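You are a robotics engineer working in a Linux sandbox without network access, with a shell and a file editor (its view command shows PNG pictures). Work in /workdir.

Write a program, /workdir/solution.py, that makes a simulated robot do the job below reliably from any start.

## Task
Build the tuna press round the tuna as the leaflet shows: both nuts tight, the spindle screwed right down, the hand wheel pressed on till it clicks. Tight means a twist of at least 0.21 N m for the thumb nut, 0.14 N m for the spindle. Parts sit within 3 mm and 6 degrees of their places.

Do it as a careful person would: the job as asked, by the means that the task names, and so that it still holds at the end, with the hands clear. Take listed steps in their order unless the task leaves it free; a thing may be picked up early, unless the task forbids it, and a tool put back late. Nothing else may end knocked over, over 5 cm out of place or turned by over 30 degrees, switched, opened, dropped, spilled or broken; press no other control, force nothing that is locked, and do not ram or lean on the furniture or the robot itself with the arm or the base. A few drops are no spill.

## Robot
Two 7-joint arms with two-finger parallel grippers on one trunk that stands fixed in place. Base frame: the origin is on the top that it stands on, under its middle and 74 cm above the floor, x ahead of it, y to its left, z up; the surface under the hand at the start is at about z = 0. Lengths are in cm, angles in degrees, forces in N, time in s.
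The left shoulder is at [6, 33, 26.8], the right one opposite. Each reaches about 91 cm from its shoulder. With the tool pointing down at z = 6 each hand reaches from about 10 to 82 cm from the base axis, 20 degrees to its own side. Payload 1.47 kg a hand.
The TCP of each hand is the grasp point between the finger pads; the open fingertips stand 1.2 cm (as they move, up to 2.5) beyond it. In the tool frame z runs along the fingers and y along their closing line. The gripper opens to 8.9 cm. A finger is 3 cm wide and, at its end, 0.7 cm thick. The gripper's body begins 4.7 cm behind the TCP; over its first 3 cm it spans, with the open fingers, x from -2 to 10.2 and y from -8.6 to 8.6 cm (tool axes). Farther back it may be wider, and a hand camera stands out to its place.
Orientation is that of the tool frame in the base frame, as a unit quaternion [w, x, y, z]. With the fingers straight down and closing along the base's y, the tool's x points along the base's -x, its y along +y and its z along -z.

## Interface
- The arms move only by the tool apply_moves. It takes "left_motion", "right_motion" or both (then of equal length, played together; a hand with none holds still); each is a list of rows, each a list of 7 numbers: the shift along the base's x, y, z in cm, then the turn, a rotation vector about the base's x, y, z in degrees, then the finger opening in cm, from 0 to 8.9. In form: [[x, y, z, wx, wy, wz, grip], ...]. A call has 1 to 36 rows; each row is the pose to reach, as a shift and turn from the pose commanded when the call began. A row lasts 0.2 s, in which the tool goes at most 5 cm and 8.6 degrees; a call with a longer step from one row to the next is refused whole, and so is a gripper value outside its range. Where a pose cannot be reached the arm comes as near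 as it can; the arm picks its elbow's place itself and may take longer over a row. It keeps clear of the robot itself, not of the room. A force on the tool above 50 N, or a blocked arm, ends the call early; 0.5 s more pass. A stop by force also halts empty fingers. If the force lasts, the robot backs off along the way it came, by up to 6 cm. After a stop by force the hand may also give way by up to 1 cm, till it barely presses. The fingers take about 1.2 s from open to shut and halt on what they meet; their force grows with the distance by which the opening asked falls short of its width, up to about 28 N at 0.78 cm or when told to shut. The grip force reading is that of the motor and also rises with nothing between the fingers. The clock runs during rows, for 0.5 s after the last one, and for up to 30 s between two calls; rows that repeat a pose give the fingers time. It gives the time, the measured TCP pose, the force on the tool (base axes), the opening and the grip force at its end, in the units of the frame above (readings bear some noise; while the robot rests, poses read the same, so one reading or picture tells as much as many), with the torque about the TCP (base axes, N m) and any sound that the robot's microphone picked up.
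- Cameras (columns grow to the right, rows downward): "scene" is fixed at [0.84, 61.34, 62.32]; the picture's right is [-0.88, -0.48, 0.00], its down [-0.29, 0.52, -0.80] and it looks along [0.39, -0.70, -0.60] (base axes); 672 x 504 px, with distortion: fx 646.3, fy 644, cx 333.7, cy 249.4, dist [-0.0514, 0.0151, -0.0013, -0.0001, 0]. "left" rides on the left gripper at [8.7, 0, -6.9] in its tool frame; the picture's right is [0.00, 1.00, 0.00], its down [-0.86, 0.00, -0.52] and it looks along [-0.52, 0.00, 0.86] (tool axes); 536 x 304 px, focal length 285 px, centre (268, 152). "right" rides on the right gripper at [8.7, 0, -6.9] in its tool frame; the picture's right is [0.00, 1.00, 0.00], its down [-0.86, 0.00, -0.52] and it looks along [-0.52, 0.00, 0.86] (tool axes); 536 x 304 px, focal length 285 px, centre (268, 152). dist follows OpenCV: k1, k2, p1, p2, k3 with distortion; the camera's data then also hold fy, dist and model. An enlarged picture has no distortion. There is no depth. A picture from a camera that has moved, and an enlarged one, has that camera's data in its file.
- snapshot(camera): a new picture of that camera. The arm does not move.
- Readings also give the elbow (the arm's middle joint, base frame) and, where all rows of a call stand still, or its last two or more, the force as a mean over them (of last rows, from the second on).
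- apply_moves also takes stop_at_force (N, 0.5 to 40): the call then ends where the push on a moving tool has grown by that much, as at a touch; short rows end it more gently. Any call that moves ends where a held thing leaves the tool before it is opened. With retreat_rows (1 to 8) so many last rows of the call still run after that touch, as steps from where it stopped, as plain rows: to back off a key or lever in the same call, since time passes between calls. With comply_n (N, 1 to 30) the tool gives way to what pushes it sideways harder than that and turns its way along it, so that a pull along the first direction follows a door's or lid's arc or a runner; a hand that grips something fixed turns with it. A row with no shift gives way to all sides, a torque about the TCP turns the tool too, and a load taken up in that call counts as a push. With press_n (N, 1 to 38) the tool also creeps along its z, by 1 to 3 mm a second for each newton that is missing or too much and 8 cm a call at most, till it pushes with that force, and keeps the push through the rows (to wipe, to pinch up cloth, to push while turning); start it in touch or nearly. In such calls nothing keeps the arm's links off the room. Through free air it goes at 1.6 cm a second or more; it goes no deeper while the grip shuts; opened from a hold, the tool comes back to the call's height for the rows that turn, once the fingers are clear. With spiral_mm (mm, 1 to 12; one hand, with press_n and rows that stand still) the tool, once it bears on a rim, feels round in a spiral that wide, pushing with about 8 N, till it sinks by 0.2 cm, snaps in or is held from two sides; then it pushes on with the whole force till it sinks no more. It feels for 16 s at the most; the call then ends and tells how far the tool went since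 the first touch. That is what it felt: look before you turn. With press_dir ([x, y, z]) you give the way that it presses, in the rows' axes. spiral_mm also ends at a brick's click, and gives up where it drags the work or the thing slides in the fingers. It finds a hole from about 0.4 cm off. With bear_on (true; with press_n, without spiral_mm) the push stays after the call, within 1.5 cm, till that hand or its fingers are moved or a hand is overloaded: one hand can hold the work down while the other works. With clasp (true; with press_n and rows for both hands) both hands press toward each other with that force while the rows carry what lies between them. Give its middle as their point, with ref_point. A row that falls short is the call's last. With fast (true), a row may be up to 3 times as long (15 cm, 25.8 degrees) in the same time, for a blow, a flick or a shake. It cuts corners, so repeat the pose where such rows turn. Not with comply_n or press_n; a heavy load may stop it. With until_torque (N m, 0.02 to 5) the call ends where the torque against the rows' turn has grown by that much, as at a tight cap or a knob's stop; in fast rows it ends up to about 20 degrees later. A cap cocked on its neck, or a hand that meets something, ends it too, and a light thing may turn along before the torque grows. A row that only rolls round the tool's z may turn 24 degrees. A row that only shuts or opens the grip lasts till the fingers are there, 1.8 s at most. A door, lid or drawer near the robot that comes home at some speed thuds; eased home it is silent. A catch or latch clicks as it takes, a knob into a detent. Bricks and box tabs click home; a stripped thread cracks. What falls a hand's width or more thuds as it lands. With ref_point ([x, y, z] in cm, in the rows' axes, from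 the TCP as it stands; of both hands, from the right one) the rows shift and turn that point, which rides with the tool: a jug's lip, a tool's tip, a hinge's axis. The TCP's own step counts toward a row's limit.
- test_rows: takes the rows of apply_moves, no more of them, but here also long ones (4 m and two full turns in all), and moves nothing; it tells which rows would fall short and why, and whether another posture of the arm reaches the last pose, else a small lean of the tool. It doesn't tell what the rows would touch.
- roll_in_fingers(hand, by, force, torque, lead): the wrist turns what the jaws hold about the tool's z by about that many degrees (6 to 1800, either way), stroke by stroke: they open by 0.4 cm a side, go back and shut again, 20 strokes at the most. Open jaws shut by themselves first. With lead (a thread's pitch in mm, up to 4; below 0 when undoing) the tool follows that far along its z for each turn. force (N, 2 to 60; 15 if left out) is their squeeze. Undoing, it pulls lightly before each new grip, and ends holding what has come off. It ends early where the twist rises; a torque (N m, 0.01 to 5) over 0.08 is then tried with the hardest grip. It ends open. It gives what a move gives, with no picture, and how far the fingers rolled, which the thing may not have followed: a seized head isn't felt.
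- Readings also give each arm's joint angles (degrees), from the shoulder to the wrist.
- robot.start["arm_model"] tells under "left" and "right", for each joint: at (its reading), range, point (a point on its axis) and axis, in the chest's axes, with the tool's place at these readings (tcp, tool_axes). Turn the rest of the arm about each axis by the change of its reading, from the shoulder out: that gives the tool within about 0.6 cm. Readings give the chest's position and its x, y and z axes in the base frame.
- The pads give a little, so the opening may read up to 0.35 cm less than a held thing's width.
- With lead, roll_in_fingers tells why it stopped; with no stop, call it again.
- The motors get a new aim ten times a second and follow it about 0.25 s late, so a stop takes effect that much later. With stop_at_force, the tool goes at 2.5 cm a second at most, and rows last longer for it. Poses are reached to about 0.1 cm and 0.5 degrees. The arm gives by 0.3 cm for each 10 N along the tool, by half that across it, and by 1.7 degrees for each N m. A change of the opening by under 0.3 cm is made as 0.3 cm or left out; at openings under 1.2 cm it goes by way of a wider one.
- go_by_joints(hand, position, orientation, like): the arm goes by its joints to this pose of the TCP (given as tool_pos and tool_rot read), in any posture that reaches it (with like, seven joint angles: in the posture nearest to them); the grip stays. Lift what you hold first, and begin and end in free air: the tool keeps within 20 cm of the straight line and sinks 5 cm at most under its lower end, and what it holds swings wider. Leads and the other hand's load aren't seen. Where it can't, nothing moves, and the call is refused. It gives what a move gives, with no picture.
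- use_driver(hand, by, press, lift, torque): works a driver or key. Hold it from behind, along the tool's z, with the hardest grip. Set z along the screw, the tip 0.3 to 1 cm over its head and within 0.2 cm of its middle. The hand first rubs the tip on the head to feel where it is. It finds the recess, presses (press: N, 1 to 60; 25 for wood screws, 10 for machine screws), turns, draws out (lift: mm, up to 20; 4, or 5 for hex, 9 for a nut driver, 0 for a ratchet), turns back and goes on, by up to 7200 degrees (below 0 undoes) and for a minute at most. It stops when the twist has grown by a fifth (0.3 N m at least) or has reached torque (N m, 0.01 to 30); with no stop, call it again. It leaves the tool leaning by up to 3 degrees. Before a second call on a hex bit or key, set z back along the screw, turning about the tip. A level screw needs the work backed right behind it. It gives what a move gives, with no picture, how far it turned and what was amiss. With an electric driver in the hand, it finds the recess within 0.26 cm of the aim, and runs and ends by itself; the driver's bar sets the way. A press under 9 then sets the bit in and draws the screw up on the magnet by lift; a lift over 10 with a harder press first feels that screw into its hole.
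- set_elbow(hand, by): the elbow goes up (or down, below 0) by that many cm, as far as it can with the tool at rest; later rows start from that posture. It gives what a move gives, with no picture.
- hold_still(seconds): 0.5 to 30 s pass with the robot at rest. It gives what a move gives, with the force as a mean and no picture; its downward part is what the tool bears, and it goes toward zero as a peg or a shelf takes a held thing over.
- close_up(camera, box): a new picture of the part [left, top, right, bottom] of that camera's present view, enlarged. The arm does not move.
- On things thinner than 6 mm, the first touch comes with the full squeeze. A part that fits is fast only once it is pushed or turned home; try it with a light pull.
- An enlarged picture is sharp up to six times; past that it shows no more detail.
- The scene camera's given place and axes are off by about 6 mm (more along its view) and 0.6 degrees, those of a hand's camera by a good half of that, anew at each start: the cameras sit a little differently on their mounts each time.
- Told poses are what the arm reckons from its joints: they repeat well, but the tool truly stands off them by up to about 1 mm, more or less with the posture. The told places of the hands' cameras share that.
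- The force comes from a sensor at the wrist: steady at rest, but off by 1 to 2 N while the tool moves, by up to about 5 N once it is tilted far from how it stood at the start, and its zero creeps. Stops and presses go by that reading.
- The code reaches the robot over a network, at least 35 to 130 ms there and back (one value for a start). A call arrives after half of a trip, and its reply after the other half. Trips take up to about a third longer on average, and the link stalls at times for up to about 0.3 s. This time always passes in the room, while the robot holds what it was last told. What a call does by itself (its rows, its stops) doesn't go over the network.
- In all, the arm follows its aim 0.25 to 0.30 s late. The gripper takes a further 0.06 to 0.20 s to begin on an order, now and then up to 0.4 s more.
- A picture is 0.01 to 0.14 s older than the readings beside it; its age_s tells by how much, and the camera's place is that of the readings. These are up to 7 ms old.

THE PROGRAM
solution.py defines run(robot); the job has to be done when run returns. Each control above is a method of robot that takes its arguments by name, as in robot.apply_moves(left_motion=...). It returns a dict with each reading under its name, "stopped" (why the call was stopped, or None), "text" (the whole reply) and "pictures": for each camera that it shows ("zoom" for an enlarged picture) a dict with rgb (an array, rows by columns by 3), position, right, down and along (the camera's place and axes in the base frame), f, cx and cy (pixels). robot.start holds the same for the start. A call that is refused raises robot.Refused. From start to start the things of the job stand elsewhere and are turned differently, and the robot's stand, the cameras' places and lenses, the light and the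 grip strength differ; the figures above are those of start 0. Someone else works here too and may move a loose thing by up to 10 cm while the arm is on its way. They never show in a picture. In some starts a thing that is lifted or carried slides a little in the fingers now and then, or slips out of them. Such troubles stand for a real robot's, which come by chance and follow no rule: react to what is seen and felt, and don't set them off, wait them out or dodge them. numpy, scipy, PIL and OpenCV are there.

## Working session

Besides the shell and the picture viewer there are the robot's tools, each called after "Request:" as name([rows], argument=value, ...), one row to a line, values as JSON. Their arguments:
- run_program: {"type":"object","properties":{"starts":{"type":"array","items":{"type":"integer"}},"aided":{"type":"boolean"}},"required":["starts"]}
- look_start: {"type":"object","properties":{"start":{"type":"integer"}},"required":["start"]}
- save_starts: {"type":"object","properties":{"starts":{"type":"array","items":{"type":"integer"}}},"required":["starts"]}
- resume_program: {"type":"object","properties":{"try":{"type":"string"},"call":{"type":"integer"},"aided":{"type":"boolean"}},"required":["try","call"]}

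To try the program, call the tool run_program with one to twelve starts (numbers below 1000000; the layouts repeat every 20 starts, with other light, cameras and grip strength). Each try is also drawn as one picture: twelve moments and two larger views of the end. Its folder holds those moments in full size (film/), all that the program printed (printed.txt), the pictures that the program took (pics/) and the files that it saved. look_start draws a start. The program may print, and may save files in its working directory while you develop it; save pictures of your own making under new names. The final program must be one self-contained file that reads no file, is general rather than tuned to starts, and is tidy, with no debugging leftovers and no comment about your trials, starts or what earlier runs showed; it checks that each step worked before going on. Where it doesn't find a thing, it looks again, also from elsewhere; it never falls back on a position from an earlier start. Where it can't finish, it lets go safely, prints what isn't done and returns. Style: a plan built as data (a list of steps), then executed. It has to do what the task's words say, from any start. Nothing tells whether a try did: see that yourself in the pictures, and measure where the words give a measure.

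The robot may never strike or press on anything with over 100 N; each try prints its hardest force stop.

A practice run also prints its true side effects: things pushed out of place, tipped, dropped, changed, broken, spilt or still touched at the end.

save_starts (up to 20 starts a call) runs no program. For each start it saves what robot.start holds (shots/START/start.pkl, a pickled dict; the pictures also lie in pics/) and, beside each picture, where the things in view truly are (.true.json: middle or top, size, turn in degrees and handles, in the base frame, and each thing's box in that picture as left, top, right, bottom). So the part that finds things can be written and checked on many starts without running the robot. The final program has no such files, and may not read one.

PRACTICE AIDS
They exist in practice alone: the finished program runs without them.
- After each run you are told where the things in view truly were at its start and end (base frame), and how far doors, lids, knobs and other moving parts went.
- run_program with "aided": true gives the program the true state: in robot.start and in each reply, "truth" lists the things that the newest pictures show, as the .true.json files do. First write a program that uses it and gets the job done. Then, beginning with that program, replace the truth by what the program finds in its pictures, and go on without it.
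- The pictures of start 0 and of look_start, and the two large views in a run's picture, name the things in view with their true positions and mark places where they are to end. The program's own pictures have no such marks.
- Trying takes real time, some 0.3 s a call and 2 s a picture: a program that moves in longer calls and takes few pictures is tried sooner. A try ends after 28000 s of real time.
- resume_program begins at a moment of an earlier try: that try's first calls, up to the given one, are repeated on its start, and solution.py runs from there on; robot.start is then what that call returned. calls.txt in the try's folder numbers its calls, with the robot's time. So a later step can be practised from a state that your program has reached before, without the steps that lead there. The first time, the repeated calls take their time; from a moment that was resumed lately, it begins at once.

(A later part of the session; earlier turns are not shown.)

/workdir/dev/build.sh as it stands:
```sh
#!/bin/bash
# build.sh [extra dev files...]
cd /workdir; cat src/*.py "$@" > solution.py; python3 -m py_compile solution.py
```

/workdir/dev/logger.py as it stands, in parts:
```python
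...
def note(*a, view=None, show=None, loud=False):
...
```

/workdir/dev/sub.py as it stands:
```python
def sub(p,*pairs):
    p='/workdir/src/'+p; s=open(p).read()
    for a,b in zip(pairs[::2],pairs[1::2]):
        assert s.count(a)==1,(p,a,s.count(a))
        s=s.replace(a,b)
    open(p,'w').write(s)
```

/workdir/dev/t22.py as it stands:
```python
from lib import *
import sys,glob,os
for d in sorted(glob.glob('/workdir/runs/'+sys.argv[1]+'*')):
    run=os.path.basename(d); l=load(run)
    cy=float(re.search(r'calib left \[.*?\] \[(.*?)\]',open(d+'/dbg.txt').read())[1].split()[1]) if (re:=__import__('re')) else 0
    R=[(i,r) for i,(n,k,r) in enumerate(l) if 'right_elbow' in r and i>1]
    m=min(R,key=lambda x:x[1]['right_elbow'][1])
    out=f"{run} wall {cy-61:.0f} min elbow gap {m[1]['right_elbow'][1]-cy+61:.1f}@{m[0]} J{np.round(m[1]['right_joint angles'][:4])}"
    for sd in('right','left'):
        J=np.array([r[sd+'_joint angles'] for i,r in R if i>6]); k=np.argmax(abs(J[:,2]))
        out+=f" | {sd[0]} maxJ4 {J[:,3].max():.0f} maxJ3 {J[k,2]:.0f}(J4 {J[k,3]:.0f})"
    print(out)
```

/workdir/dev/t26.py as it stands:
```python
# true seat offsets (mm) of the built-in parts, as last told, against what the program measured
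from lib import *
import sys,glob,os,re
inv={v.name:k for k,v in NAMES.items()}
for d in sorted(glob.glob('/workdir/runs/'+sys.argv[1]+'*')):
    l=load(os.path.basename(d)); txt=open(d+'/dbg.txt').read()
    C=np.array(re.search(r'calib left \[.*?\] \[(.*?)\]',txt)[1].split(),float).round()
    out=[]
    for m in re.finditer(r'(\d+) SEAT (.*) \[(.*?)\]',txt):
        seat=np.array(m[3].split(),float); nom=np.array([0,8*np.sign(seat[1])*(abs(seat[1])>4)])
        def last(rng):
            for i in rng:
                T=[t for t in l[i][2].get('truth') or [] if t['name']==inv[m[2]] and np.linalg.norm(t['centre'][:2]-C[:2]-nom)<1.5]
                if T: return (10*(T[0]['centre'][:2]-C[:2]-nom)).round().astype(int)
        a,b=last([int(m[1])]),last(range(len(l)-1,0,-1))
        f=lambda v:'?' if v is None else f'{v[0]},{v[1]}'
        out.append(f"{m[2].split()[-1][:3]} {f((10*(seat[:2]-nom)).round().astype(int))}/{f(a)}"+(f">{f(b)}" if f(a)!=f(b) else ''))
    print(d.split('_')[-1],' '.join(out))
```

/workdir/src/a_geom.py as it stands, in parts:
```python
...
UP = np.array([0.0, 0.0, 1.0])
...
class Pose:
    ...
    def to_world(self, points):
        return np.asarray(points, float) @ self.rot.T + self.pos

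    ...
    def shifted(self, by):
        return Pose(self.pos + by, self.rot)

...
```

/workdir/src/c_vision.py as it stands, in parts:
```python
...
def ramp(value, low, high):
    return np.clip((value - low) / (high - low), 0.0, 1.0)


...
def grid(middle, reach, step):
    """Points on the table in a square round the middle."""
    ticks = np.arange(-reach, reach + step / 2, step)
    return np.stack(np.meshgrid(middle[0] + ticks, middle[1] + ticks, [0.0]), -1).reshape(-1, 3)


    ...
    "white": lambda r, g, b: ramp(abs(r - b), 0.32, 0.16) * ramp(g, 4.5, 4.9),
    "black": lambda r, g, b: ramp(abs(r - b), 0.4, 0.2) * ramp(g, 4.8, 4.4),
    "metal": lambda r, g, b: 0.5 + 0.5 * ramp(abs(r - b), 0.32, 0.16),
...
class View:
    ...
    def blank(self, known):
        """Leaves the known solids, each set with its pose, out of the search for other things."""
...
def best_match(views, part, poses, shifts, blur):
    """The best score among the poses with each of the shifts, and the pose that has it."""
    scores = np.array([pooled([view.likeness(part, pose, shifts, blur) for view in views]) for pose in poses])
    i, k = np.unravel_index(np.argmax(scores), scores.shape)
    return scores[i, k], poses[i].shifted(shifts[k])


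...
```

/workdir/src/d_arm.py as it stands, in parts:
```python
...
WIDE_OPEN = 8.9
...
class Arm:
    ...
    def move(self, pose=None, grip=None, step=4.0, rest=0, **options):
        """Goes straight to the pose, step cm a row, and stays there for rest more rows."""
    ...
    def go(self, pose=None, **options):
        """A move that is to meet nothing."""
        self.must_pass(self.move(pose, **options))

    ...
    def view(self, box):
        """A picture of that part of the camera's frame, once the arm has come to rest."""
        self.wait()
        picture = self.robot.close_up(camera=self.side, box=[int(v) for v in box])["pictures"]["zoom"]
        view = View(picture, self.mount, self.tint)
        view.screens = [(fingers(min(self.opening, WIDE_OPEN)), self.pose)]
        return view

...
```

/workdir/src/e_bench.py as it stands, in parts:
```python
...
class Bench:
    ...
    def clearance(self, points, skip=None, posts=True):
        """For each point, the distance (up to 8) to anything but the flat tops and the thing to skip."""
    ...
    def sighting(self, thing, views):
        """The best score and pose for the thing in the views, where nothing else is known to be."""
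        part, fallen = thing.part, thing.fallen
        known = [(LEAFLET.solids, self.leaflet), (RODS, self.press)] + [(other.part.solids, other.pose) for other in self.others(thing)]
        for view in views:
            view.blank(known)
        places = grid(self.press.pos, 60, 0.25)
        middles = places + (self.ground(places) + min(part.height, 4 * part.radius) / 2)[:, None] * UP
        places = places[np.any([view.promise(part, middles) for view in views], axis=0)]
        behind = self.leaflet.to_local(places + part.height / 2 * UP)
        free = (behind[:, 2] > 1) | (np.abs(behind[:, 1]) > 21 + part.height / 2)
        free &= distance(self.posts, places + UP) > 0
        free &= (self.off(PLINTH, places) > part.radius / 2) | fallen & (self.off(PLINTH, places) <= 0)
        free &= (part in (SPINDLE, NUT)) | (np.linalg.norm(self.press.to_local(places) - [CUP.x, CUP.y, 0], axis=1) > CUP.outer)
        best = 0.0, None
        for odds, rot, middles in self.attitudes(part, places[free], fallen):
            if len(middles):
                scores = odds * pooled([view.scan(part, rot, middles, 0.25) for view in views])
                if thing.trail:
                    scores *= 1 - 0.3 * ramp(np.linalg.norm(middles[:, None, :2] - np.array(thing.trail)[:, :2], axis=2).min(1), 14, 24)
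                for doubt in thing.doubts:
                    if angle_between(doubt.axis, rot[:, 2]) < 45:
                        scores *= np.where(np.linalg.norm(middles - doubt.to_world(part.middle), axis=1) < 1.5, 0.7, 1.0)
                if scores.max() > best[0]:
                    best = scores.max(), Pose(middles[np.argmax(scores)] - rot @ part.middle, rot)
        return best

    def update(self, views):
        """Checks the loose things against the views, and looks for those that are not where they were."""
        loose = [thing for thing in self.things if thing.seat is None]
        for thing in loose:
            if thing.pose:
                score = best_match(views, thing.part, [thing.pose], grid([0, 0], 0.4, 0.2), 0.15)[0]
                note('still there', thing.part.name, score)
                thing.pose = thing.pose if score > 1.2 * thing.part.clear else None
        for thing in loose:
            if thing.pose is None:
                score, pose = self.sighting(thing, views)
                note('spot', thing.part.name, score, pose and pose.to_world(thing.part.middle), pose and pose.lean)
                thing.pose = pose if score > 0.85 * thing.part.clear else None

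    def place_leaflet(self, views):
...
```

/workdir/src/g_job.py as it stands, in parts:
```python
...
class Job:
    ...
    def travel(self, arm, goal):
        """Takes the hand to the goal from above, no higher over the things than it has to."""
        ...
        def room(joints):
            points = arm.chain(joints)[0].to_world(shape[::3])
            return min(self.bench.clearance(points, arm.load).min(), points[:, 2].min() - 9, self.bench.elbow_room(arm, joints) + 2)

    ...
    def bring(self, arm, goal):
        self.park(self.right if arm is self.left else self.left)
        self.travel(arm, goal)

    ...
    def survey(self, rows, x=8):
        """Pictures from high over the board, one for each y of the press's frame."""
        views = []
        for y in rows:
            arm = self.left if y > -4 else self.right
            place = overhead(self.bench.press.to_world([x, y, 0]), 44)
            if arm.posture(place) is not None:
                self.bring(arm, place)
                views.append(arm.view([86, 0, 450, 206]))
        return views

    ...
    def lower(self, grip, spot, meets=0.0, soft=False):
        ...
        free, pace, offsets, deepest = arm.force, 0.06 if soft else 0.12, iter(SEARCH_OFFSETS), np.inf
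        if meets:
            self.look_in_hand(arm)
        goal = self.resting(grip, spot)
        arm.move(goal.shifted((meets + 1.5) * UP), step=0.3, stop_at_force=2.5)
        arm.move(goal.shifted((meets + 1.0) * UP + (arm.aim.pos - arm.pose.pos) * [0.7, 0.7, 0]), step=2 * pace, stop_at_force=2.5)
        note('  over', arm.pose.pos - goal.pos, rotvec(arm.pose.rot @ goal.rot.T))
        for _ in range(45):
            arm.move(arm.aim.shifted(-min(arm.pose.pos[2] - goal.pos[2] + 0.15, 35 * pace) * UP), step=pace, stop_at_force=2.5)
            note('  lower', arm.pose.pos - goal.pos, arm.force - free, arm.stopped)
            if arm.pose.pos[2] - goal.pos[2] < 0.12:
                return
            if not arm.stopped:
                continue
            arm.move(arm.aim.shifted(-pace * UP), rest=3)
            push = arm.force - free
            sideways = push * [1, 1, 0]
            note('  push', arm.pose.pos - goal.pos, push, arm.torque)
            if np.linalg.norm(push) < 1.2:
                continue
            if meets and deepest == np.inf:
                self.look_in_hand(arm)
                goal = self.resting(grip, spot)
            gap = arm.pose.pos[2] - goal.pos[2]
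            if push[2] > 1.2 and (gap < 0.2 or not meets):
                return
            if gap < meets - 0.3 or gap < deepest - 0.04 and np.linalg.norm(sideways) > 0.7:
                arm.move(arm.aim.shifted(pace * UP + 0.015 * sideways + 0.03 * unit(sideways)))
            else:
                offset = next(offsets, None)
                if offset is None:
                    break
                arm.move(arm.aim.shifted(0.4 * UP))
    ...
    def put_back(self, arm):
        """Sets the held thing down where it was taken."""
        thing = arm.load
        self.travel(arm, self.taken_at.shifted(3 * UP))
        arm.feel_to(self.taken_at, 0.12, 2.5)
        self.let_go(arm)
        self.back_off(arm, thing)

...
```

```bash
cd /workdir/dev; python - <<'EOF'
from sub import sub
sub('c_vision.py','ramp(abs(r - b), 0.4, 0.2) * ramp(g, 4.8, 4.4)','ramp(abs(r - b), 0.35, 0.15) * ramp(g, 5.25, 4.85)')
sub('e_bench.py','''            view.blank(known)
''','''            view.blank(known + view.screens)
''','''        loose = [thing for thing in self.things if thing.seat is None]
        for thing in loose:
            if thing.pose:
                score = best_match(views, thing.part, [thing.pose], grid([0, 0], 0.4, 0.2), 0.15)[0]
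                note('still there', thing.part.name, score)
                thing.pose = thing.pose if score > 1.2 * thing.part.clear else None
        for thing in loose:
            if thing.pose is None:
                score, pose = self.sighting(thing, views)
                note('spot', thing.part.name, score, pose and pose.to_world(thing.part.middle), pose and pose.lean)
                thing.pose = pose if score > 0.85 * thing.part.clear else None
''','''        unsure = []
        for thing in self.things:
            if thing.seat is None:
                score = best_match(views, thing.part, [thing.pose], grid([0, 0], 0.4, 0.2), 0.15)[0] if thing.pose else 0.0
                if score < 1.2 * thing.part.clear:
                    unsure.append((thing, thing.pose if score > 0.6 * thing.part.clear else None, score))
                    thing.pose = None
        for thing, former, former_score in unsure:
            score, pose = self.sighting(thing, views)
            note('spot', thing.part.name, score, pose and pose.to_world(thing.part.middle), pose and pose.lean, former_score)
            thing.pose = pose if score > max(0.85 * thing.part.clear, 1.5 * former_score) else former
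''')
sub('g_job.py','''                self.bring(arm, place)
                views.append''','''                if arm.grip < WIDE_OPEN:
                    arm.go(grip=WIDE_OPEN)
                self.bring(arm, place)
                views.append''',
'min(self.bench.clearance(points, arm.load).min(), points','min(self.bench.clearance(points, arm.load, posts=False).min(), points',
'''        self.travel(arm, self.taken_at.shifted(3 * UP))
''','''        if np.hypot(*(arm.aim.pos - self.taken_at.pos)[:2]) > 0.5:
            self.travel(arm, self.taken_at.shifted(3 * UP))
''',
'''            arm.move(arm.aim.shifted(-min(arm.pose.pos[2] - goal.pos[2] + 0.15, 35 * pace) * UP), step=pace, stop_at_force=2.5)
''','''            before = arm.pose.pos[2]
            arm.move(arm.aim.shifted(-min(before - goal.pos[2] + 0.15, 35 * pace) * UP), step=pace, stop_at_force=2.5)
''','''            if np.linalg.norm(push) < 1.2:
                continue
''','''            stuck = arm.pose.pos[2] > before - 0.03
            if np.linalg.norm(push) < 1.2 and not stuck:
                continue
''','''            if push[2] > 1.2 and (gap < 0.2 or not meets):''','''            if (push[2] > 1.2 or stuck) and (gap < 0.2 or not meets):''')
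EOF
export OMP_NUM_THREADS=1; (timeout 570 python t30.py SPACER,SPINDLE 018 > /tmp/o0.txt &  timeout 570 python t30.py SPACER,SPINDLE 019 > /tmp/o1.txt; wait); cat /tmp/o0.txt /tmp/o1.txt; grep -c . ../runs/019_start1[0-9]/dbg.txt | head -0; for s in 10 11 13 16 17 18 34; do grep -E "SEAT|fetch|roll|press" ../runs/019_start$s/dbg.txt | awk '{printf "%s ", $1} END{print ""}' | cut -c1-0; done; python t26.py 019; python t22.py 019
```

```text
spacer 0:66/59/30 14:63/51/23 2:68/57/35 3:67/56/28 4:69/60/25 6:71/59/19 7:62/60/30 9:66/58/18
spindle 0:49/38 14:67/26 2:65/27 3:71/39 4:57/30 6:77/30 7:61/28 9:58/26
spacer 10:65/65/23 11:69/68/49 12:63/55/19 13:65/57/24 15:58/51/15 16:67/66/39 17:64/62/33 18:59/53/19 19:64/61/30 34:65/55/16
spindle 10:46/23 11:38/34 12:56/28 13:48/24 15:52/23 16:44/32 17:72/31 18:59/24 19:40/18 34:61/26
start10 dis 1,0/1,0 blo 0,0/1,0>1,1 tun 1,0/0,1>1,1 sle 1,0/0,0>1,0 plu 0,0/0,0>1,0 spa 1,0/0,0>1,0 spa 0,0/0,0>1,1 bri 1,0/1,0 nut 0,1/0,0 nut 0,0/0,0 spi 2,0/1,0 whe 1,0/1,0
start11 dis 0,0/0,0>0,1 blo 1,2/0,1>1,1 tun 1,0/0,1 sle 1,1/0,1 plu 1,0/0,0 spa 0,0/0,0 spa 0,0/0,0 bri 1,0/0,0>1,0 nut 0,0/0,0 nut 0,0/0,0 spi 1,0/0,0>1,0 whe 0,0/1,0
start12 dis -1,0/0,0 blo 0,0/0,0 tun 2,-1/1,0 sle 0,0/0,1
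start13 dis 0,1/0,1>1,1 blo 0,0/0,0>0,1 tun 2,-1/0,0>1,0 sle 0,0/0,0 plu 0,-1/0,-1 spa 0,1/0,0>0,1 spa 0,0/0,0 bri 0,1/0,0>0,1 nut 0,0/0,0 nut 0,0/0,0 spi 1,1/0,0>0,1 whe 0,1/0,1
start15 dis 0,0/0,0 blo 1,0/0,0 tun 2,-2/1,-1 sle 1,0/1,0
start16 dis 0,0/0,-1 blo 0,0/0,0>0,-1 tun 1,-1/0,0 sle 0,-1/0,0>0,-1 plu -1,-1/-1,-1 spa 0,1/0,0 spa 0,-1/0,0 bri 0,0/0,0 nut 0,0/0,0 nut 0,0/0,0 spi 0,0/0,-1>0,0 whe 0,0/0,0
start17 dis 0,0/1,0>0,1 blo 0,0/0,0 tun 2,-1/1,0>0,0 sle 0,-1/0,-1>0,0 plu 0,-1/0,-1>-1,0 spa 0,1/0,1>-1,1 spa 0,0/1,0>1,1 bri 0,0/0,0 nut 0,0/-1,0>0,1 nut 0,0/0,0>0,1 spi 0,-1/0,0 whe 0,0/0,0
start18 dis 0,0/0,0 blo 1,0/1,0>0,-1 tun 1,0/1,0>-1,0 sle -1,-2/0,-1 plu 0,0/0,0 spa 0,1/0,1 spa 0,0/0,0 bri 0,0/0,0 nut 0,0/0,0 nut 0,0/0,0 spi 0,-1/-1,-1>0,0 whe 0,0/0,0
start19 dis 0,0/1,0 blo 0,0/0,0 tun 0,-1/0,0>-1,0 sle -1,-1/-1,0 plu 0,-1/0,-1 spa 1,0/1,0
start34 dis 0,0/0,0 blo -1,0/0,0>0,1 tun 1,-1/1,0 sle 1,0/1,1>0,0 plu 1,-1/0,-1 spa 0,0/0,0>-1,0 spa 0,0/0,0 bri 0,0/0,0 nut 0,0/0,0 nut 0,0/0,0 spi -1,-1/-1,0>0,0 whe -1,0/0,0
019_start10 wall -64 min elbow gap 25.0@233 J[ 41. -28.   0. 136.] | r maxJ4 164 maxJ3 28(J4 137) | l maxJ4 167 maxJ3 50(J4 108)
019_start11 wall -64 min elbow gap 20.1@188 J[ 36. -48.  -1. 157.] | r maxJ4 174 maxJ3 38(J4 147) | l maxJ4 163 maxJ3 24(J4 127)
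019_start12 wall -59 min elbow gap 19.4@60 J[ 54. -26.  -0. 143.] | r maxJ4 174 maxJ3 13(J4 117) | l maxJ4 155 maxJ3 5(J4 124)
019_start13 wall -59 min elbow gap 18.9@234 J[ 53. -28.   0. 136.] | r maxJ4 162 maxJ3 40(J4 134) | l maxJ4 174 maxJ3 -34(J4 151)
019_start15 wall -59 min elbow gap 19.5@60 J[ 54. -26.  -1. 143.] | r maxJ4 174 maxJ3 12(J4 95) | l maxJ4 168 maxJ3 5(J4 146)
019_start16 wall -64 min elbow gap 24.9@233 J[ 41. -28.   0. 136.] | r maxJ4 173 maxJ3 34(J4 138) | l maxJ4 162 maxJ3 51(J4 108)
019_start17 wall -74 min elbow gap 34.2@239 J[ 26. -40.  -1. 146.] | r maxJ4 172 maxJ3 36(J4 139) | l maxJ4 155 maxJ3 6(J4 121)
019_start18 wall -69 min elbow gap 28.9@348 J[ 34. -35.  -0. 141.] | r maxJ4 170 maxJ3 34(J4 134) | l maxJ4 164 maxJ3 -10(J4 131)
019_start19 wall -64 min elbow gap 22.4@60 J[ 46. -34.   2. 149.] | r maxJ4 163 maxJ3 6(J4 104) | l maxJ4 167 maxJ3 7(J4 115)
019_start34 wall -59 min elbow gap 18.9@234 J[ 53. -28.   1. 136.] | r maxJ4 174 maxJ3 36(J4 146) | l maxJ4 148 maxJ3 13(J4 141)cut: invalid decreasing range
Try 'cut --help' for more information.
cut: invalid decreasing range
Try 'cut --help' for more information.
cut: invalid decreasing range
Try 'cut --help' for more information.
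cut: invalid decreasing range
Try 'cut --help' for more information.
cut: invalid decreasing range
Try 'cut --help' for more information.
cut: invalid decreasing range
Try 'cut --help' for more information.
cut: invalid decreasing range
Try 'cut --help' for more information.
```

```bash
cd /workdir/dev; grep -h -o -E "heard[^']*" ../runs/019*/dbg.txt | sort | uniq -c; grep -h "  press" ../runs/019*/dbg.txt | grep -v "None *$" | cut -c1-120 | head -12; ./build.sh dev/logger.py
```

```text
      7 heard: snap
      1 heard: thud
 408   press 24 [31.22 -2.86 20.90] [-7.30 -7.80 23.00] snap 
 419   press 24 [31.12 -3.03 20.89] [-8.60 -9.50 23.70] snap 
 434   press 30 [26.07 2.23 20.89] [-5.20 -11.30 28.80] snap 
 406   press 24 [31.08 -3.20 20.86] [-8.70 -9.80 23.70] snap 
 442   press 30 [31.01 -12.96 20.90] [-12.10 -9.50 30.40] snap 
 531   press 34 [30.96 -8.19 20.77] [-13.40 -13.60 34.80] snap 
 450   press 24 [25.90 1.95 20.89] [-6.40 -12.10 25.30] snap 
```

Request:
run_program(starts=[21,22,23,24,26,28,29,32,35,39,25,27], aided=true)

```text
start 21: the program ran to its end; ended at 1195 s after 466 calls; force stops 0; side effects: none; picture: runs/020_start21/film.png
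truly, at the start (base frame, cm): drip dish middle [35.0, 12.0, 2.2], turned -90.0 degrees; drain block middle [35.7, 22.2, 2.3], turned 6.0 degrees; cake of tuna middle [47.3, 9.1, 2.7], turned -54.0 degrees; perforated sleeve middle [52.3, 21.0, 4.1], turned -81.0 degrees; plunger middle [27.5, -26.9, 2.9], turned -18.0 degrees; bridge bar middle [47.5, -33.5, 3.3], turned -90.0 degrees; spacer tube middle [40.0, -33.0, 5.9], turned -90.0 degrees; spacer tube middle [40.0, -39.0, 5.9], turned -90.0 degrees; thumb nut middle [26.3, -34.9, 2.0], turned 137.0 degrees; thumb nut middle [25.9, -41.0, 2.0], turned -52.0 degrees; spindle middle [40.0, -25.0, 3.6], turned -90.0 degrees; hand wheel middle [45.3, -16.9, 2.1], turned -58.0 degrees; press plinth middle [31.0, -8.0, 8.5], turned -90.0 degrees; press parts board middle [36.0, -8.0, 1.4], turned -90.0 degrees; tuna press leaflet middle [62.4, -11.1, 13.3], turned -90.0 degrees
truly, at the end (base frame, cm): drip dish middle [31.0, -8.0, 5.2], turned -68.0 degrees; drain block middle [31.0, -8.0, 5.7], turned -32.0 degrees; cake of tuna middle [31.0, -8.1, 8.2], turned -122.0 degrees; perforated sleeve middle [31.0, -8.1, 7.8], turned -57.0 degrees; plunger middle [31.0, -8.1, 11.4], turned -11.0 degrees; bridge bar middle [31.0, -8.1, 14.4], turned -90.0 degrees; spacer tube middle [31.0, 0.0, 8.8], turned -68.0 degrees; spacer tube middle [31.0, -16.1, 8.8], turned -68.0 degrees; thumb nut middle [31.0, 0.0, 15.4], turned 147.0 degrees; thumb nut middle [31.0, -16.0, 15.4], turned 0.0 degrees; spindle middle [31.0, -8.1, 15.5], turned -65.0 degrees; hand wheel middle [31.0, -8.1, 17.6], turned -45.0 degrees
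 286 TROUBLE the thumb nut slipped out of the fingers
The press is built.
real s 2109 calls 467

start 22: the program ran to its end; ended at 1149 s after 437 calls; force stops 0; side effects: none; picture: runs/020_start22/film.png
truly, at the start (base frame, cm): drip dish middle [35.0, 17.0, 2.2], turned -90.0 degrees; drain block middle [34.0, 29.0, 2.3], turned -90.0 degrees; cake of tuna middle [47.4, 17.5, 2.7], turned 35.0 degrees; perforated sleeve middle [52.8, 27.2, 4.0], turned -48.0 degrees; plunger middle [35.7, -41.6, 2.9], turned 78.0 degrees; bridge bar middle [47.5, -28.5, 3.3], turned -90.0 degrees; spacer tube middle [40.0, -28.0, 5.9], turned -90.0 degrees; spacer tube middle [40.0, -34.0, 5.9], turned -90.0 degrees; thumb nut middle [22.6, -22.1, 2.0], turned 134.0 degrees; thumb nut middle [35.3, -31.7, 2.0], turned -169.0 degrees; spindle middle [38.5, -17.2, 2.7], turned 160.0 degrees; hand wheel middle [44.4, -9.9, 2.1], turned 28.0 degrees; press plinth middle [31.0, -3.0, 8.5], turned -90.0 degrees; press parts board middle [36.0, -3.0, 1.4], turned -90.0 degrees; tuna press leaflet middle [63.0, -3.0, 13.3], turned -90.0 degrees
truly, at the end (base frame, cm): drip dish middle [31.0, -3.0, 5.2], turned -154.0 degrees; drain block middle [31.1, -3.0, 5.7], turned -143.0 degrees; cake of tuna middle [31.1, -3.0, 8.2], turned -34.0 degrees; perforated sleeve middle [31.0, -3.0, 7.8], turned -56.0 degrees; plunger middle [31.0, -3.0, 11.4], turned 103.0 degrees; bridge bar middle [31.0, -3.0, 14.4], turned -90.0 degrees; spacer tube middle [30.9, 5.0, 8.8], turned -68.0 degrees; spacer tube middle [31.0, -11.0, 8.8], turned -68.0 degrees; thumb nut middle [31.0, -11.0, 15.4], turned 81.0 degrees; thumb nut middle [31.0, 5.0, 15.4],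 turned -172.0 degrees; spindle middle [31.0, -3.0, 15.5], turned -75.0 degrees; hand wheel middle [31.0, -3.0, 17.6], turned 45.0 degrees
 125 TROUBLE the tuna is not where it was
The press is built.
real s 2068 calls 438

start 23: the program ran to its end; ended at 2262 s after 1289 calls; force stops 0; side effects: none; picture: runs/020_start23/film.png
truly, at the start (base frame, cm): drip dish middle [29.3, 15.9, 2.2], turned 6.0 degrees; drain block middle [33.9, 29.3, 2.3], turned -156.0 degrees; cake of tuna middle [41.0, 16.0, 2.7], turned -90.0 degrees; perforated sleeve middle [47.4, 29.6, 4.1], turned 171.0 degrees; plunger middle [27.2, -39.5, 2.9], turned -133.0 degrees; bridge bar middle [42.5, -28.5, 3.3], turned -90.0 degrees; spacer tube middle [35.0, -28.0, 5.9], turned -90.0 degrees; spacer tube middle [35.0, -34.0, 5.9], turned -90.0 degrees; thumb nut middle [23.9, -29.8, 2.0], turned -170.0 degrees; thumb nut middle [18.7, -32.3, 2.0], turned -89.0 degrees; spindle middle [36.4, -16.6, 2.7], turned 133.0 degrees; hand wheel middle [44.2, -10.3, 2.1], turned 0.0 degrees; tuna press leaflet middle [58.0, -3.0, 13.3], turned -90.0 degrees; press parts board middle [31.0, -3.0, 1.4], turned -90.0 degrees; press plinth middle [26.0, -3.0, 8.5], turned -90.0 degrees
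truly, at the end (base frame, cm): drip dish middle [26.1, -3.0, 5.2], turned 30.0 degrees; cake of tuna middle [26.4, -2.9, 8.2], turned -162.0 degrees; perforated sleeve middle [26.2, -3.0, 7.8], turned 146.0 degrees; plunger middle [26.3, -3.0, 11.4], turned -95.0 degrees; bridge bar middle [26.1, -3.0, 14.4], turned -90.0 degrees; spacer tube middle [26.1, 4.9, 8.8], turned -67.0 degrees; spacer tube middle [26.1, -11.1, 8.8], turned -67.0 degrees; thumb nut middle [26.0, 5.0, 15.4], turned 169.0 degrees; thumb nut middle [26.0, -11.0, 15.4], turned -62.0 degrees; hand wheel middle [26.1, -3.0, 17.6], turned -40.0 degrees
 301 TROUBLE the sleeve does not go down
 464 TROUBLE the sleeve does not go down
 623 TROUBLE the sleeve does not go down
 784 TROUBLE the sleeve does not go down
 943 TROUBLE the sleeve does not go down
The press is built.
real s 5550 calls 1290

start 24: the program ran to its end; ended at 1175 s after 456 calls; force stops 0; side effects: none; picture: runs/020_start24/film.png
truly, at the start (base frame, cm): drip dish middle [30.0, 22.0, 2.2], turned -90.0 degrees; drain block middle [29.0, 34.0, 2.3], turned -90.0 degrees; cake of tuna middle [39.8, 19.0, 2.7], turned -176.0 degrees; perforated sleeve middle [42.8, 35.5, 4.4], turned 40.0 degrees; plunger middle [27.7, -22.0, 2.9], turned 99.0 degrees; bridge bar middle [42.5, -23.5, 3.3], turned -90.0 degrees; spacer tube middle [35.0, -23.0, 5.9], turned -90.0 degrees; spacer tube middle [35.0, -29.0, 5.9], turned -90.0 degrees; thumb nut middle [17.3, -17.8, 2.0], turned -68.0 degrees; thumb nut middle [23.4, -28.1, 2.0], turned 95.0 degrees; spindle middle [26.4, -15.3, 2.7], turned -125.0 degrees; hand wheel middle [39.2, -1.6, 2.1], turned -107.0 degrees; press plinth middle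 [26.0, 2.0, 8.5], turned -90.0 degrees; press parts board middle [31.0, 2.0, 1.4], turned -90.0 degrees; tuna press leaflet middle [57.8, 0.1, 13.3], turned -91.0 degrees
truly, at the end (base frame, cm): drip dish middle [26.1, 2.1, 5.2], turned -61.0 degrees; drain block middle [26.1, 2.2, 5.7], turned -37.0 degrees; cake of tuna middle [26.1, 2.3, 8.2], turned 117.0 degrees; perforated sleeve middle [26.1, 2.1, 7.8], turned -28.0 degrees; plunger middle [26.1, 2.0, 11.4], turned -145.0 degrees; bridge bar middle [26.0, 2.0, 14.4], turned -90.0 degrees; spacer tube middle [26.1, 10.1, 8.8], turned -68.0 degrees; spacer tube middle [26.0, -5.9, 8.8], turned -73.0 degrees; thumb nut middle [26.0, -5.9, 15.4], turned -25.0 degrees; thumb nut middle [26.0, 10.1, 15.4], turned 149.0 degrees; hand wheel middle [26.0, 2.0, 17.6], turned -90.0 degrees
The press is built.
real s 2260 calls 457

start 26: the program ran to its end; ended at 1200 s after 504 calls; force stops 0; side effects: none; picture: runs/020_start26/film.png
truly, at the start (base frame, cm): drip dish middle [28.8, 17.6, 2.2], turned -18.0 degrees; drain block middle [37.8, 30.8, 2.3], turned -105.0 degrees; cake of tuna middle [44.0, 19.0, 2.7], turned 73.0 degrees; perforated sleeve middle [47.9, 31.2, 3.9], turned 82.0 degrees; plunger middle [17.4, -20.9, 2.9], turned -112.0 degrees; bridge bar middle [42.5, -28.5, 3.3], turned -90.0 degrees; spacer tube middle [35.0, -28.0, 5.9], turned -90.0 degrees; spacer tube middle [35.0, -34.0, 5.9], turned -90.0 degrees; thumb nut middle [23.6, -28.0, 2.0], turned 19.0 degrees; thumb nut middle [24.4, -37.8, 2.0], turned -166.0 degrees; spindle middle [36.6, -23.2, 2.7], turned 24.0 degrees; hand wheel middle [40.9, 2.6, 2.1], turned 84.0 degrees; tuna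 press leaflet middle [58.2, -3.2, 13.3], turned -90.0 degrees; press parts board middle [31.0, -3.0, 1.4], turned -90.0 degrees; press plinth middle [26.0, -3.0, 8.5], turned -90.0 degrees
truly, at the end (base frame, cm): drip dish middle [26.0, -3.0, 5.2], turned 4.0 degrees; drain block middle [26.1, -3.0, 5.7], turned 173.0 degrees; cake of tuna middle [26.1, -3.1, 8.2], turned 7.0 degrees; perforated sleeve middle [26.1, -3.0, 7.8], turned 104.0 degrees; plunger middle [26.1, -3.0, 11.4], turned -134.0 degrees; bridge bar middle [26.0, -3.1, 14.4], turned -90.0 degrees; spacer tube middle [26.0, 5.0, 8.8], turned -68.0 degrees; spacer tube middle [26.0, -11.0, 8.8], turned -68.0 degrees; thumb nut middle [26.0, 5.0, 15.4], turned 74.0 degrees; thumb nut middle [26.0, -11.0, 15.4], turned -158.0 degrees; hand wheel middle [26.0, -3.1, 17.6], turned 93.0 degrees
 130 TROUBLE the tuna slipped out of the fingers
 216 TROUBLE the left arm cannot go there: it found no way there; nothing moved
 219 TROUBLE the left arm cannot go there: it found no way there; nothing moved
 220 TROUBLE the left arm cannot go there: it found no way there; nothing moved
 222 TROUBLE the left arm cannot go there: it found no way there; nothing moved
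The press is built.
real s 2245 calls 493

start 28: the program ran to its end; ended at 1055 s after 396 calls; force stops 0; side effects: none; picture: runs/020_start28/film.png
truly, at the start (base frame, cm): drip dish middle [33.2, 10.9, 2.2], turned -88.0 degrees; drain block middle [54.1, 25.2, 1.1], turned -28.0 degrees; cake of tuna middle [48.5, 13.0, 2.7], turned 90.0 degrees; perforated sleeve middle [45.0, 22.0, 4.4], turned -90.0 degrees; plunger middle [22.2, -34.2, 2.9], turned -134.0 degrees; bridge bar middle [47.5, -33.5, 3.3], turned -90.0 degrees; spacer tube middle [40.0, -33.0, 5.9], turned -90.0 degrees; spacer tube middle [40.0, -39.0, 5.9], turned -90.0 degrees; thumb nut middle [35.3, -38.0, 2.0], turned -118.0 degrees; thumb nut middle [36.6, -43.8, 2.0], turned -73.0 degrees; spindle middle [40.0, -25.0, 3.6], turned -90.0 degrees; hand wheel middle [44.6, -5.4, 2.1], turned -25.0 degrees; tuna press leaflet middle [63.0, -8.0, 13.3], turned -90.0 degrees; press plinth middle [31.0, -8.0, 8.5], turned -90.0 degrees; press parts board middle [36.0, -8.0, 1.4], turned -90.0 degrees
truly, at the end (base frame, cm): drip dish middle [31.0, -8.1, 5.2], turned -65.0 degrees; drain block middle [31.1, -8.0, 5.7], turned -156.0 degrees; cake of tuna middle [31.0, -8.0, 8.2], turned 23.0 degrees; perforated sleeve middle [31.1, -8.0, 7.8], turned -158.0 degrees; plunger middle [31.0, -8.1, 11.4], turned -126.0 degrees; bridge bar middle [31.0, -8.0, 14.4], turned -90.0 degrees; spacer tube middle [31.0, 0.0, 8.8], turned -68.0 degrees; spacer tube middle [31.0, -16.0, 8.8], turned -68.0 degrees; thumb nut middle [31.0, -16.0, 15.4], turned -127.0 degrees; thumb nut middle [31.0, 0.0, 15.4], turned -64.0 degrees; hand wheel middle [31.0, -8.0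, 17.6], turned -45.0 degrees
 320 TROUBLE the thumb nut does not come tight
The press is built.
real s 1968 calls 397

start 29: the program ran to its end; ended at 1180 s after 480 calls; force stops 0; side effects: none; picture: runs/020_start29/film.png
truly, at the start (base frame, cm): drip dish middle [33.6, 11.7, 2.2], turned -76.0 degrees; drain block middle [37.7, 24.9, 2.3], turned -59.0 degrees; cake of tuna middle [47.5, 7.7, 2.7], turned 154.0 degrees; perforated sleeve middle [47.3, 25.5, 4.4], turned -77.0 degrees; plunger middle [30.1, -32.4, 2.9], turned 81.0 degrees; bridge bar middle [47.5, -33.5, 3.3], turned -90.0 degrees; spacer tube middle [40.0, -33.0, 5.9], turned -90.0 degrees; spacer tube middle [40.0, -39.0, 5.9], turned -90.0 degrees; thumb nut middle [23.7, -37.9, 2.0], turned 146.0 degrees; thumb nut middle [24.4, -45.4, 2.0], turned -36.0 degrees; spindle middle [40.6, -22.3, 2.7], turned -42.0 degrees; hand wheel middle [47.3, -15.6, 2.1], turned -47.0 degrees; press plinth middle [31.0, -8.0, 8.5], turned -90.0 degrees; press parts board middle [36.0, -8.0, 1.4], turned -90.0 degrees; tuna press leaflet middle [63.0, -8.0, 13.3], turned -90.0 degrees
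truly, at the end (base frame, cm): drip dish middle [31.0, -8.0, 5.2], turned -54.0 degrees; drain block middle [31.0, -8.0, 5.7], turned -52.0 degrees; cake of tuna middle [31.0, -8.0, 8.2], turned 86.0 degrees; perforated sleeve middle [31.0, -8.0, 7.8], turned -145.0 degrees; plunger middle [31.0, -8.0, 11.4], turned 179.0 degrees; bridge bar middle [31.0, -8.0, 14.4], turned -90.0 degrees; spacer tube middle [31.0, 0.0, 8.8], turned -68.0 degrees; spacer tube middle [31.0, -16.0, 8.8], turned -68.0 degrees; thumb nut middle [31.0, -16.0, 15.4], turned 155.0 degrees; thumb nut middle [31.0, 0.0, 15.4], turned 48.0 degrees; spindle middle [31.0, -8.0, 15.5], turned 52.0 degrees; hand wheel middle [31.0, -8.0, 17.6], turned -44.0 degrees
The press is built.
real s 2115 calls 480

start 32: the program ran to its end; ended at 1124 s after 442 calls; force stops 0; side effects: none; picture: runs/020_start32/film.png
truly, at the start (base frame, cm): drip dish middle [30.0, 22.0, 2.2], turned -90.0 degrees; drain block middle [49.8, 30.7, 1.1], turned -55.0 degrees; cake of tuna middle [41.8, 23.9, 2.7], turned 11.0 degrees; perforated sleeve middle [39.6, 36.2, 4.4], turned 170.0 degrees; plunger middle [18.4, -33.1, 2.9], turned 170.0 degrees; bridge bar middle [42.5, -23.5, 3.3], turned -90.0 degrees; spacer tube middle [35.0, -23.0, 5.9], turned -90.0 degrees; spacer tube middle [35.0, -29.0, 5.9], turned -90.0 degrees; thumb nut middle [26.4, -28.9, 2.0], turned 125.0 degrees; thumb nut middle [29.7, -34.0, 2.0], turned 178.0 degrees; spindle middle [33.4, -18.6, 2.7], turned -171.0 degrees; hand wheel middle [37.4, 0.9, 2.1], turned -173.0 degrees; tuna press leaflet middle [58.0, 2.0, 13.3], turned -90.0 degrees; press plinth middle [26.0, 2.0, 8.5], turned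 -90.0 degrees; press parts board middle [31.0, 2.0, 1.4], turned -90.0 degrees
truly, at the end (base frame, cm): drip dish middle [26.1, 2.0, 5.2], turned -67.0 degrees; drain block middle [26.1, 1.9, 5.7], turned -167.0 degrees; cake of tuna middle [26.1, 1.9, 8.2], turned -56.0 degrees; perforated sleeve middle [26.0, 1.9, 7.8], turned 102.0 degrees; plunger middle [26.1, 1.9, 11.4], turned -48.0 degrees; bridge bar middle [26.0, 2.0, 14.4], turned -90.0 degrees; spacer tube middle [26.1, 10.0, 8.8], turned -68.0 degrees; spacer tube middle [26.0, -6.0, 8.8], turned -68.0 degrees; thumb nut middle [26.0, -6.0, 15.4], turned 103.0 degrees; thumb nut middle [26.0, 10.0, 15.4], turned 159.0 degrees; hand wheel middle [26.0, 2.0, 17.6], turned -132.0 degrees
The press is built.
real s 2167 calls 443

start 35: the program ran to its end; ended at 1140 s after 442 calls; force stops 0; side effects: none; picture: runs/020_start35/film.png
truly, at the start (base frame, cm): drip dish middle [30.0, 22.0, 2.2], turned -90.0 degrees; drain block middle [33.5, 36.7, 2.3], turned 115.0 degrees; cake of tuna middle [41.2, 17.2, 2.7], turned -143.0 degrees; perforated sleeve middle [44.8, 35.4, 4.4], turned -3.0 degrees; plunger middle [18.2, -30.0, 2.9], turned 24.0 degrees; bridge bar middle [42.5, -23.5, 3.3], turned -90.0 degrees; spacer tube middle [35.0, -23.0, 5.9], turned -90.0 degrees; spacer tube middle [35.0, -29.0, 5.9], turned -90.0 degrees; thumb nut middle [27.0, -24.0, 2.0], turned -90.0 degrees; thumb nut middle [29.4, -31.0, 2.0], turned 169.0 degrees; spindle middle [32.1, -17.3, 2.7], turned -46.0 degrees; hand wheel middle [39.5, 7.3, 2.1], turned -2.0 degrees; press plinth middle [26.0, 2.0, 8.5], turned -90.0 degrees; tuna press leaflet middle [57.9, 3.7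, 13.3], turned -89.0 degrees; press parts board middle [31.0, 2.0, 1.4], turned -90.0 degrees
truly, at the end (base frame, cm): drip dish middle [26.0, 2.0, 5.2], turned -67.0 degrees; drain block middle [26.0, 2.1, 5.7], turned 47.0 degrees; cake of tuna middle [26.1, 2.0, 8.2], turned 148.0 degrees; perforated sleeve middle [26.0, 2.1, 7.8], turned -70.0 degrees; plunger middle [25.9, 2.1, 11.4], turned 152.0 degrees; bridge bar middle [26.0, 2.0, 14.4], turned -90.0 degrees; spacer tube middle [26.0, 10.0, 8.8], turned -67.0 degrees; spacer tube middle [26.0, -6.0, 8.8], turned -68.0 degrees; thumb nut middle [26.0, -6.0, 15.4], turned -137.0 degrees; thumb nut middle [26.0, 10.0, 15.4], turned 116.0 degrees; spindle middle [26.0, 2.0, 15.5], turned 66.0 degrees; hand wheel middle [26.0, 2.0, 17.6], turned 0.0 degrees
The press is built.
real s 2172 calls 442

start 39: the program ran to its end; ended at 1188 s after 469 calls; force stops 0; side effects: none; picture: runs/020_start39/film.png
truly, at the start (base frame, cm): drip dish middle [30.0, 17.0, 2.2], turned -90.0 degrees; drain block middle [29.0, 29.0, 2.3], turned -90.0 degrees; cake of tuna middle [41.7, 11.4, 2.7], turned 104.0 degrees; perforated sleeve middle [39.8, 29.4, 4.4], turned 31.0 degrees; plunger middle [17.6, -24.1, 2.9], turned 151.0 degrees; bridge bar middle [42.5, -28.5, 3.3], turned -90.0 degrees; spacer tube middle [35.0, -28.0, 5.9], turned -90.0 degrees; spacer tube middle [35.0, -34.0, 5.9], turned -90.0 degrees; thumb nut middle [23.7, -32.9, 2.0], turned -12.0 degrees; thumb nut middle [25.7, -40.7, 2.0], turned -149.0 degrees; spindle middle [34.2, -23.7, 2.7], turned 86.0 degrees; hand wheel middle [40.3, 1.7, 2.1], turned 149.0 degrees; tuna press leaflet middle [57.3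, 0.3, 13.3], turned -90.0 degrees; press parts board middle [31.0, -3.0, 1.4], turned -90.0 degrees; press plinth middle [26.0, -3.0, 8.5], turned -90.0 degrees
truly, at the end (base frame, cm): drip dish middle [26.0, -2.9, 5.2], turned -67.0 degrees; cake of tuna middle [25.9, -3.0, 8.2], turned 35.0 degrees; perforated sleeve middle [26.0, -2.9, 7.8], turned -38.0 degrees; plunger middle [26.1, -3.0, 11.4], turned -81.0 degrees; bridge bar middle [26.0, -3.0, 14.4], turned -90.0 degrees; spacer tube middle [26.0, 5.1, 8.8], turned -68.0 degrees; spacer tube middle [26.1, -11.0, 8.8], turned -68.0 degrees; thumb nut middle [26.0, 5.0, 15.4], turned 53.0 degrees; thumb nut middle [26.0, -11.0, 15.4], turned -131.0 degrees; hand wheel middle [26.0, -3.0, 17.6], turned 135.0 degrees
 154 TROUBLE the sleeve is not where it was
The press is built.
real s 2282 calls 470

start 25: the program ran to its end; ended at 463 s after 260 calls; force stops 0; side effects: none; picture: runs/020_start25/film.png
truly, at the start (base frame, cm): drip dish middle [30.0, 22.0, 2.2], turned -90.0 degrees; drain block middle [29.3, 31.2, 2.3], turned 88.0 degrees; cake of tuna middle [40.8, 17.7, 2.7], turned -170.0 degrees; perforated sleeve middle [41.3, 26.1, 4.4], turned 9.0 degrees; plunger middle [20.4, -27.6, 2.9], turned -170.0 degrees; bridge bar middle [42.5, -23.5, 3.3], turned -90.0 degrees; spacer tube middle [35.0, -23.0, 5.9], turned -90.0 degrees; spacer tube middle [35.0, -29.0, 5.9], turned -90.0 degrees; thumb nut middle [19.3, -20.8, 2.0], turned 70.0 degrees; thumb nut middle [30.5, -30.7, 2.0], turned 70.0 degrees; spindle middle [35.0, -15.0, 3.6], turned -90.0 degrees; hand wheel middle [40.6, 4.1, 2.1], turned 135.0 degrees; tuna press leaflet middle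 [57.9, 1.3, 13.3], turned -91.0 degrees; press parts board middle [31.0, 2.0, 1.4], turned -90.0 degrees; press plinth middle [26.0, 2.0, 8.5], turned -90.0 degrees
truly, at the end (base frame, cm): drip dish middle [26.1, 2.0, 5.2], turned -67.0 degrees; drain block middle [26.0, 2.1, 5.7], turned 81.0 degrees; cake of tuna middle [26.0, 2.0, 8.2], turned 124.0 degrees; perforated sleeve middle [26.0, 2.1, 7.8], turned -58.0 degrees; plunger middle [26.0, 2.1, 11.4], turned -148.0 degrees; bridge bar middle [42.5, -23.5, 3.3], turned -90.0 degrees; spacer tube middle [26.1, 10.0, 8.9], turned -68.0 degrees; spacer tube middle [35.0, -29.0, 5.9], turned -114.0 degrees; thumb nut middle [19.3, -20.8, 2.0], turned 70.0 degrees; thumb nut middle [30.5, -30.7, 2.0], turned 70.0 degrees; spindle middle [35.0, -15.0, 3.6], turned -90.0 degrees; hand wheel middle [40.6, 4.1, 2.1], turned 135.0 degrees
 232 TROUBLE the spacer slipped out of the fingers
Stopped because neither hand gets at the spacer. Not built in: spacer, bridge, thumb nut, thumb nut, spindle, hand wheel
real s 656 calls 261

start 27: the program ran to its end; ended at 2631 s after 1794 calls; force stops 0; side effects: none; picture: runs/020_start27/film.png
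truly, at the start (base frame, cm): drip dish middle [35.0, 12.0, 2.2], turned -90.0 degrees; drain block middle [47.1, 0.2, 2.3], turned -95.0 degrees; cake of tuna middle [47.1, 8.9, 2.7], turned 144.0 degrees; perforated sleeve middle [53.0, 20.1, 3.9], turned 12.0 degrees; plunger middle [42.6, -47.7, 2.9], turned -3.0 degrees; bridge bar middle [47.5, -33.5, 3.3], turned -90.0 degrees; spacer tube middle [40.0, -33.0, 5.9], turned -90.0 degrees; spacer tube middle [40.0, -39.0, 5.9], turned -90.0 degrees; thumb nut middle [32.6, -37.4, 2.0], turned 171.0 degrees; spindle middle [35.4, -28.4, 2.7], turned -174.0 degrees; hand wheel middle [45.2, -17.7, 2.1], turned 176.0 degrees; press plinth middle [31.0, -8.0, 8.5], turned -90.0 degrees; press parts board middle [36.0, -8.0, 1.4], turned -90.0 degrees; tuna press leaflet middle [62.6, -6.9, 13.3], turned -90.0 degrees
truly, at the end (base frame, cm): drip dish middle [30.9, -8.0, 5.2], turned -68.0 degrees; drain block middle [30.9, -8.0, 5.7], turned -73.0 degrees; cake of tuna middle [30.9, -8.0, 8.2], turned 77.0 degrees; perforated sleeve middle [30.9, -8.0, 7.8], turned -31.0 degrees; plunger middle [30.9, -8.1, 11.4], turned 5.0 degrees; bridge bar middle [30.9, -8.0, 14.4], turned -90.0 degrees; spacer tube middle [30.9, 0.0, 8.8], turned -68.0 degrees; spacer tube middle [30.9, -16.0, 8.8], turned -68.0 degrees; thumb nut middle [30.9, 0.0, 15.4], turned -147.0 degrees; thumb nut middle [30.9, -16.0, 15.4], turned -73.0 degrees; spindle middle [34.8, -28.1, 2.7], turned 101.0 degrees; hand wheel middle [45.1, -17.7, 2.1], turned 176.0 degrees
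 283 TROUBLE the thumb nut slipped out of the fingers
 350 TROUBLE the thumb nut slipped out of the fingers
 579 TROUBLE the spindle does not go down
 741 TROUBLE the spindle does not go down
 904 TROUBLE the spindle does not go down
1068 TROUBLE the spindle does not go down
1231 TROUBLE the spindle does not go down
1394 TROUBLE the spindle does not go down
1567 TROUBLE the spindle does not go down
1679 TROUBLE the spindle does not go down
1786 TROUBLE the spindle does not go down
Stopped because the spindle could not be built in. Not built in: spindle, hand wheel
real s 6492 calls 1795
```

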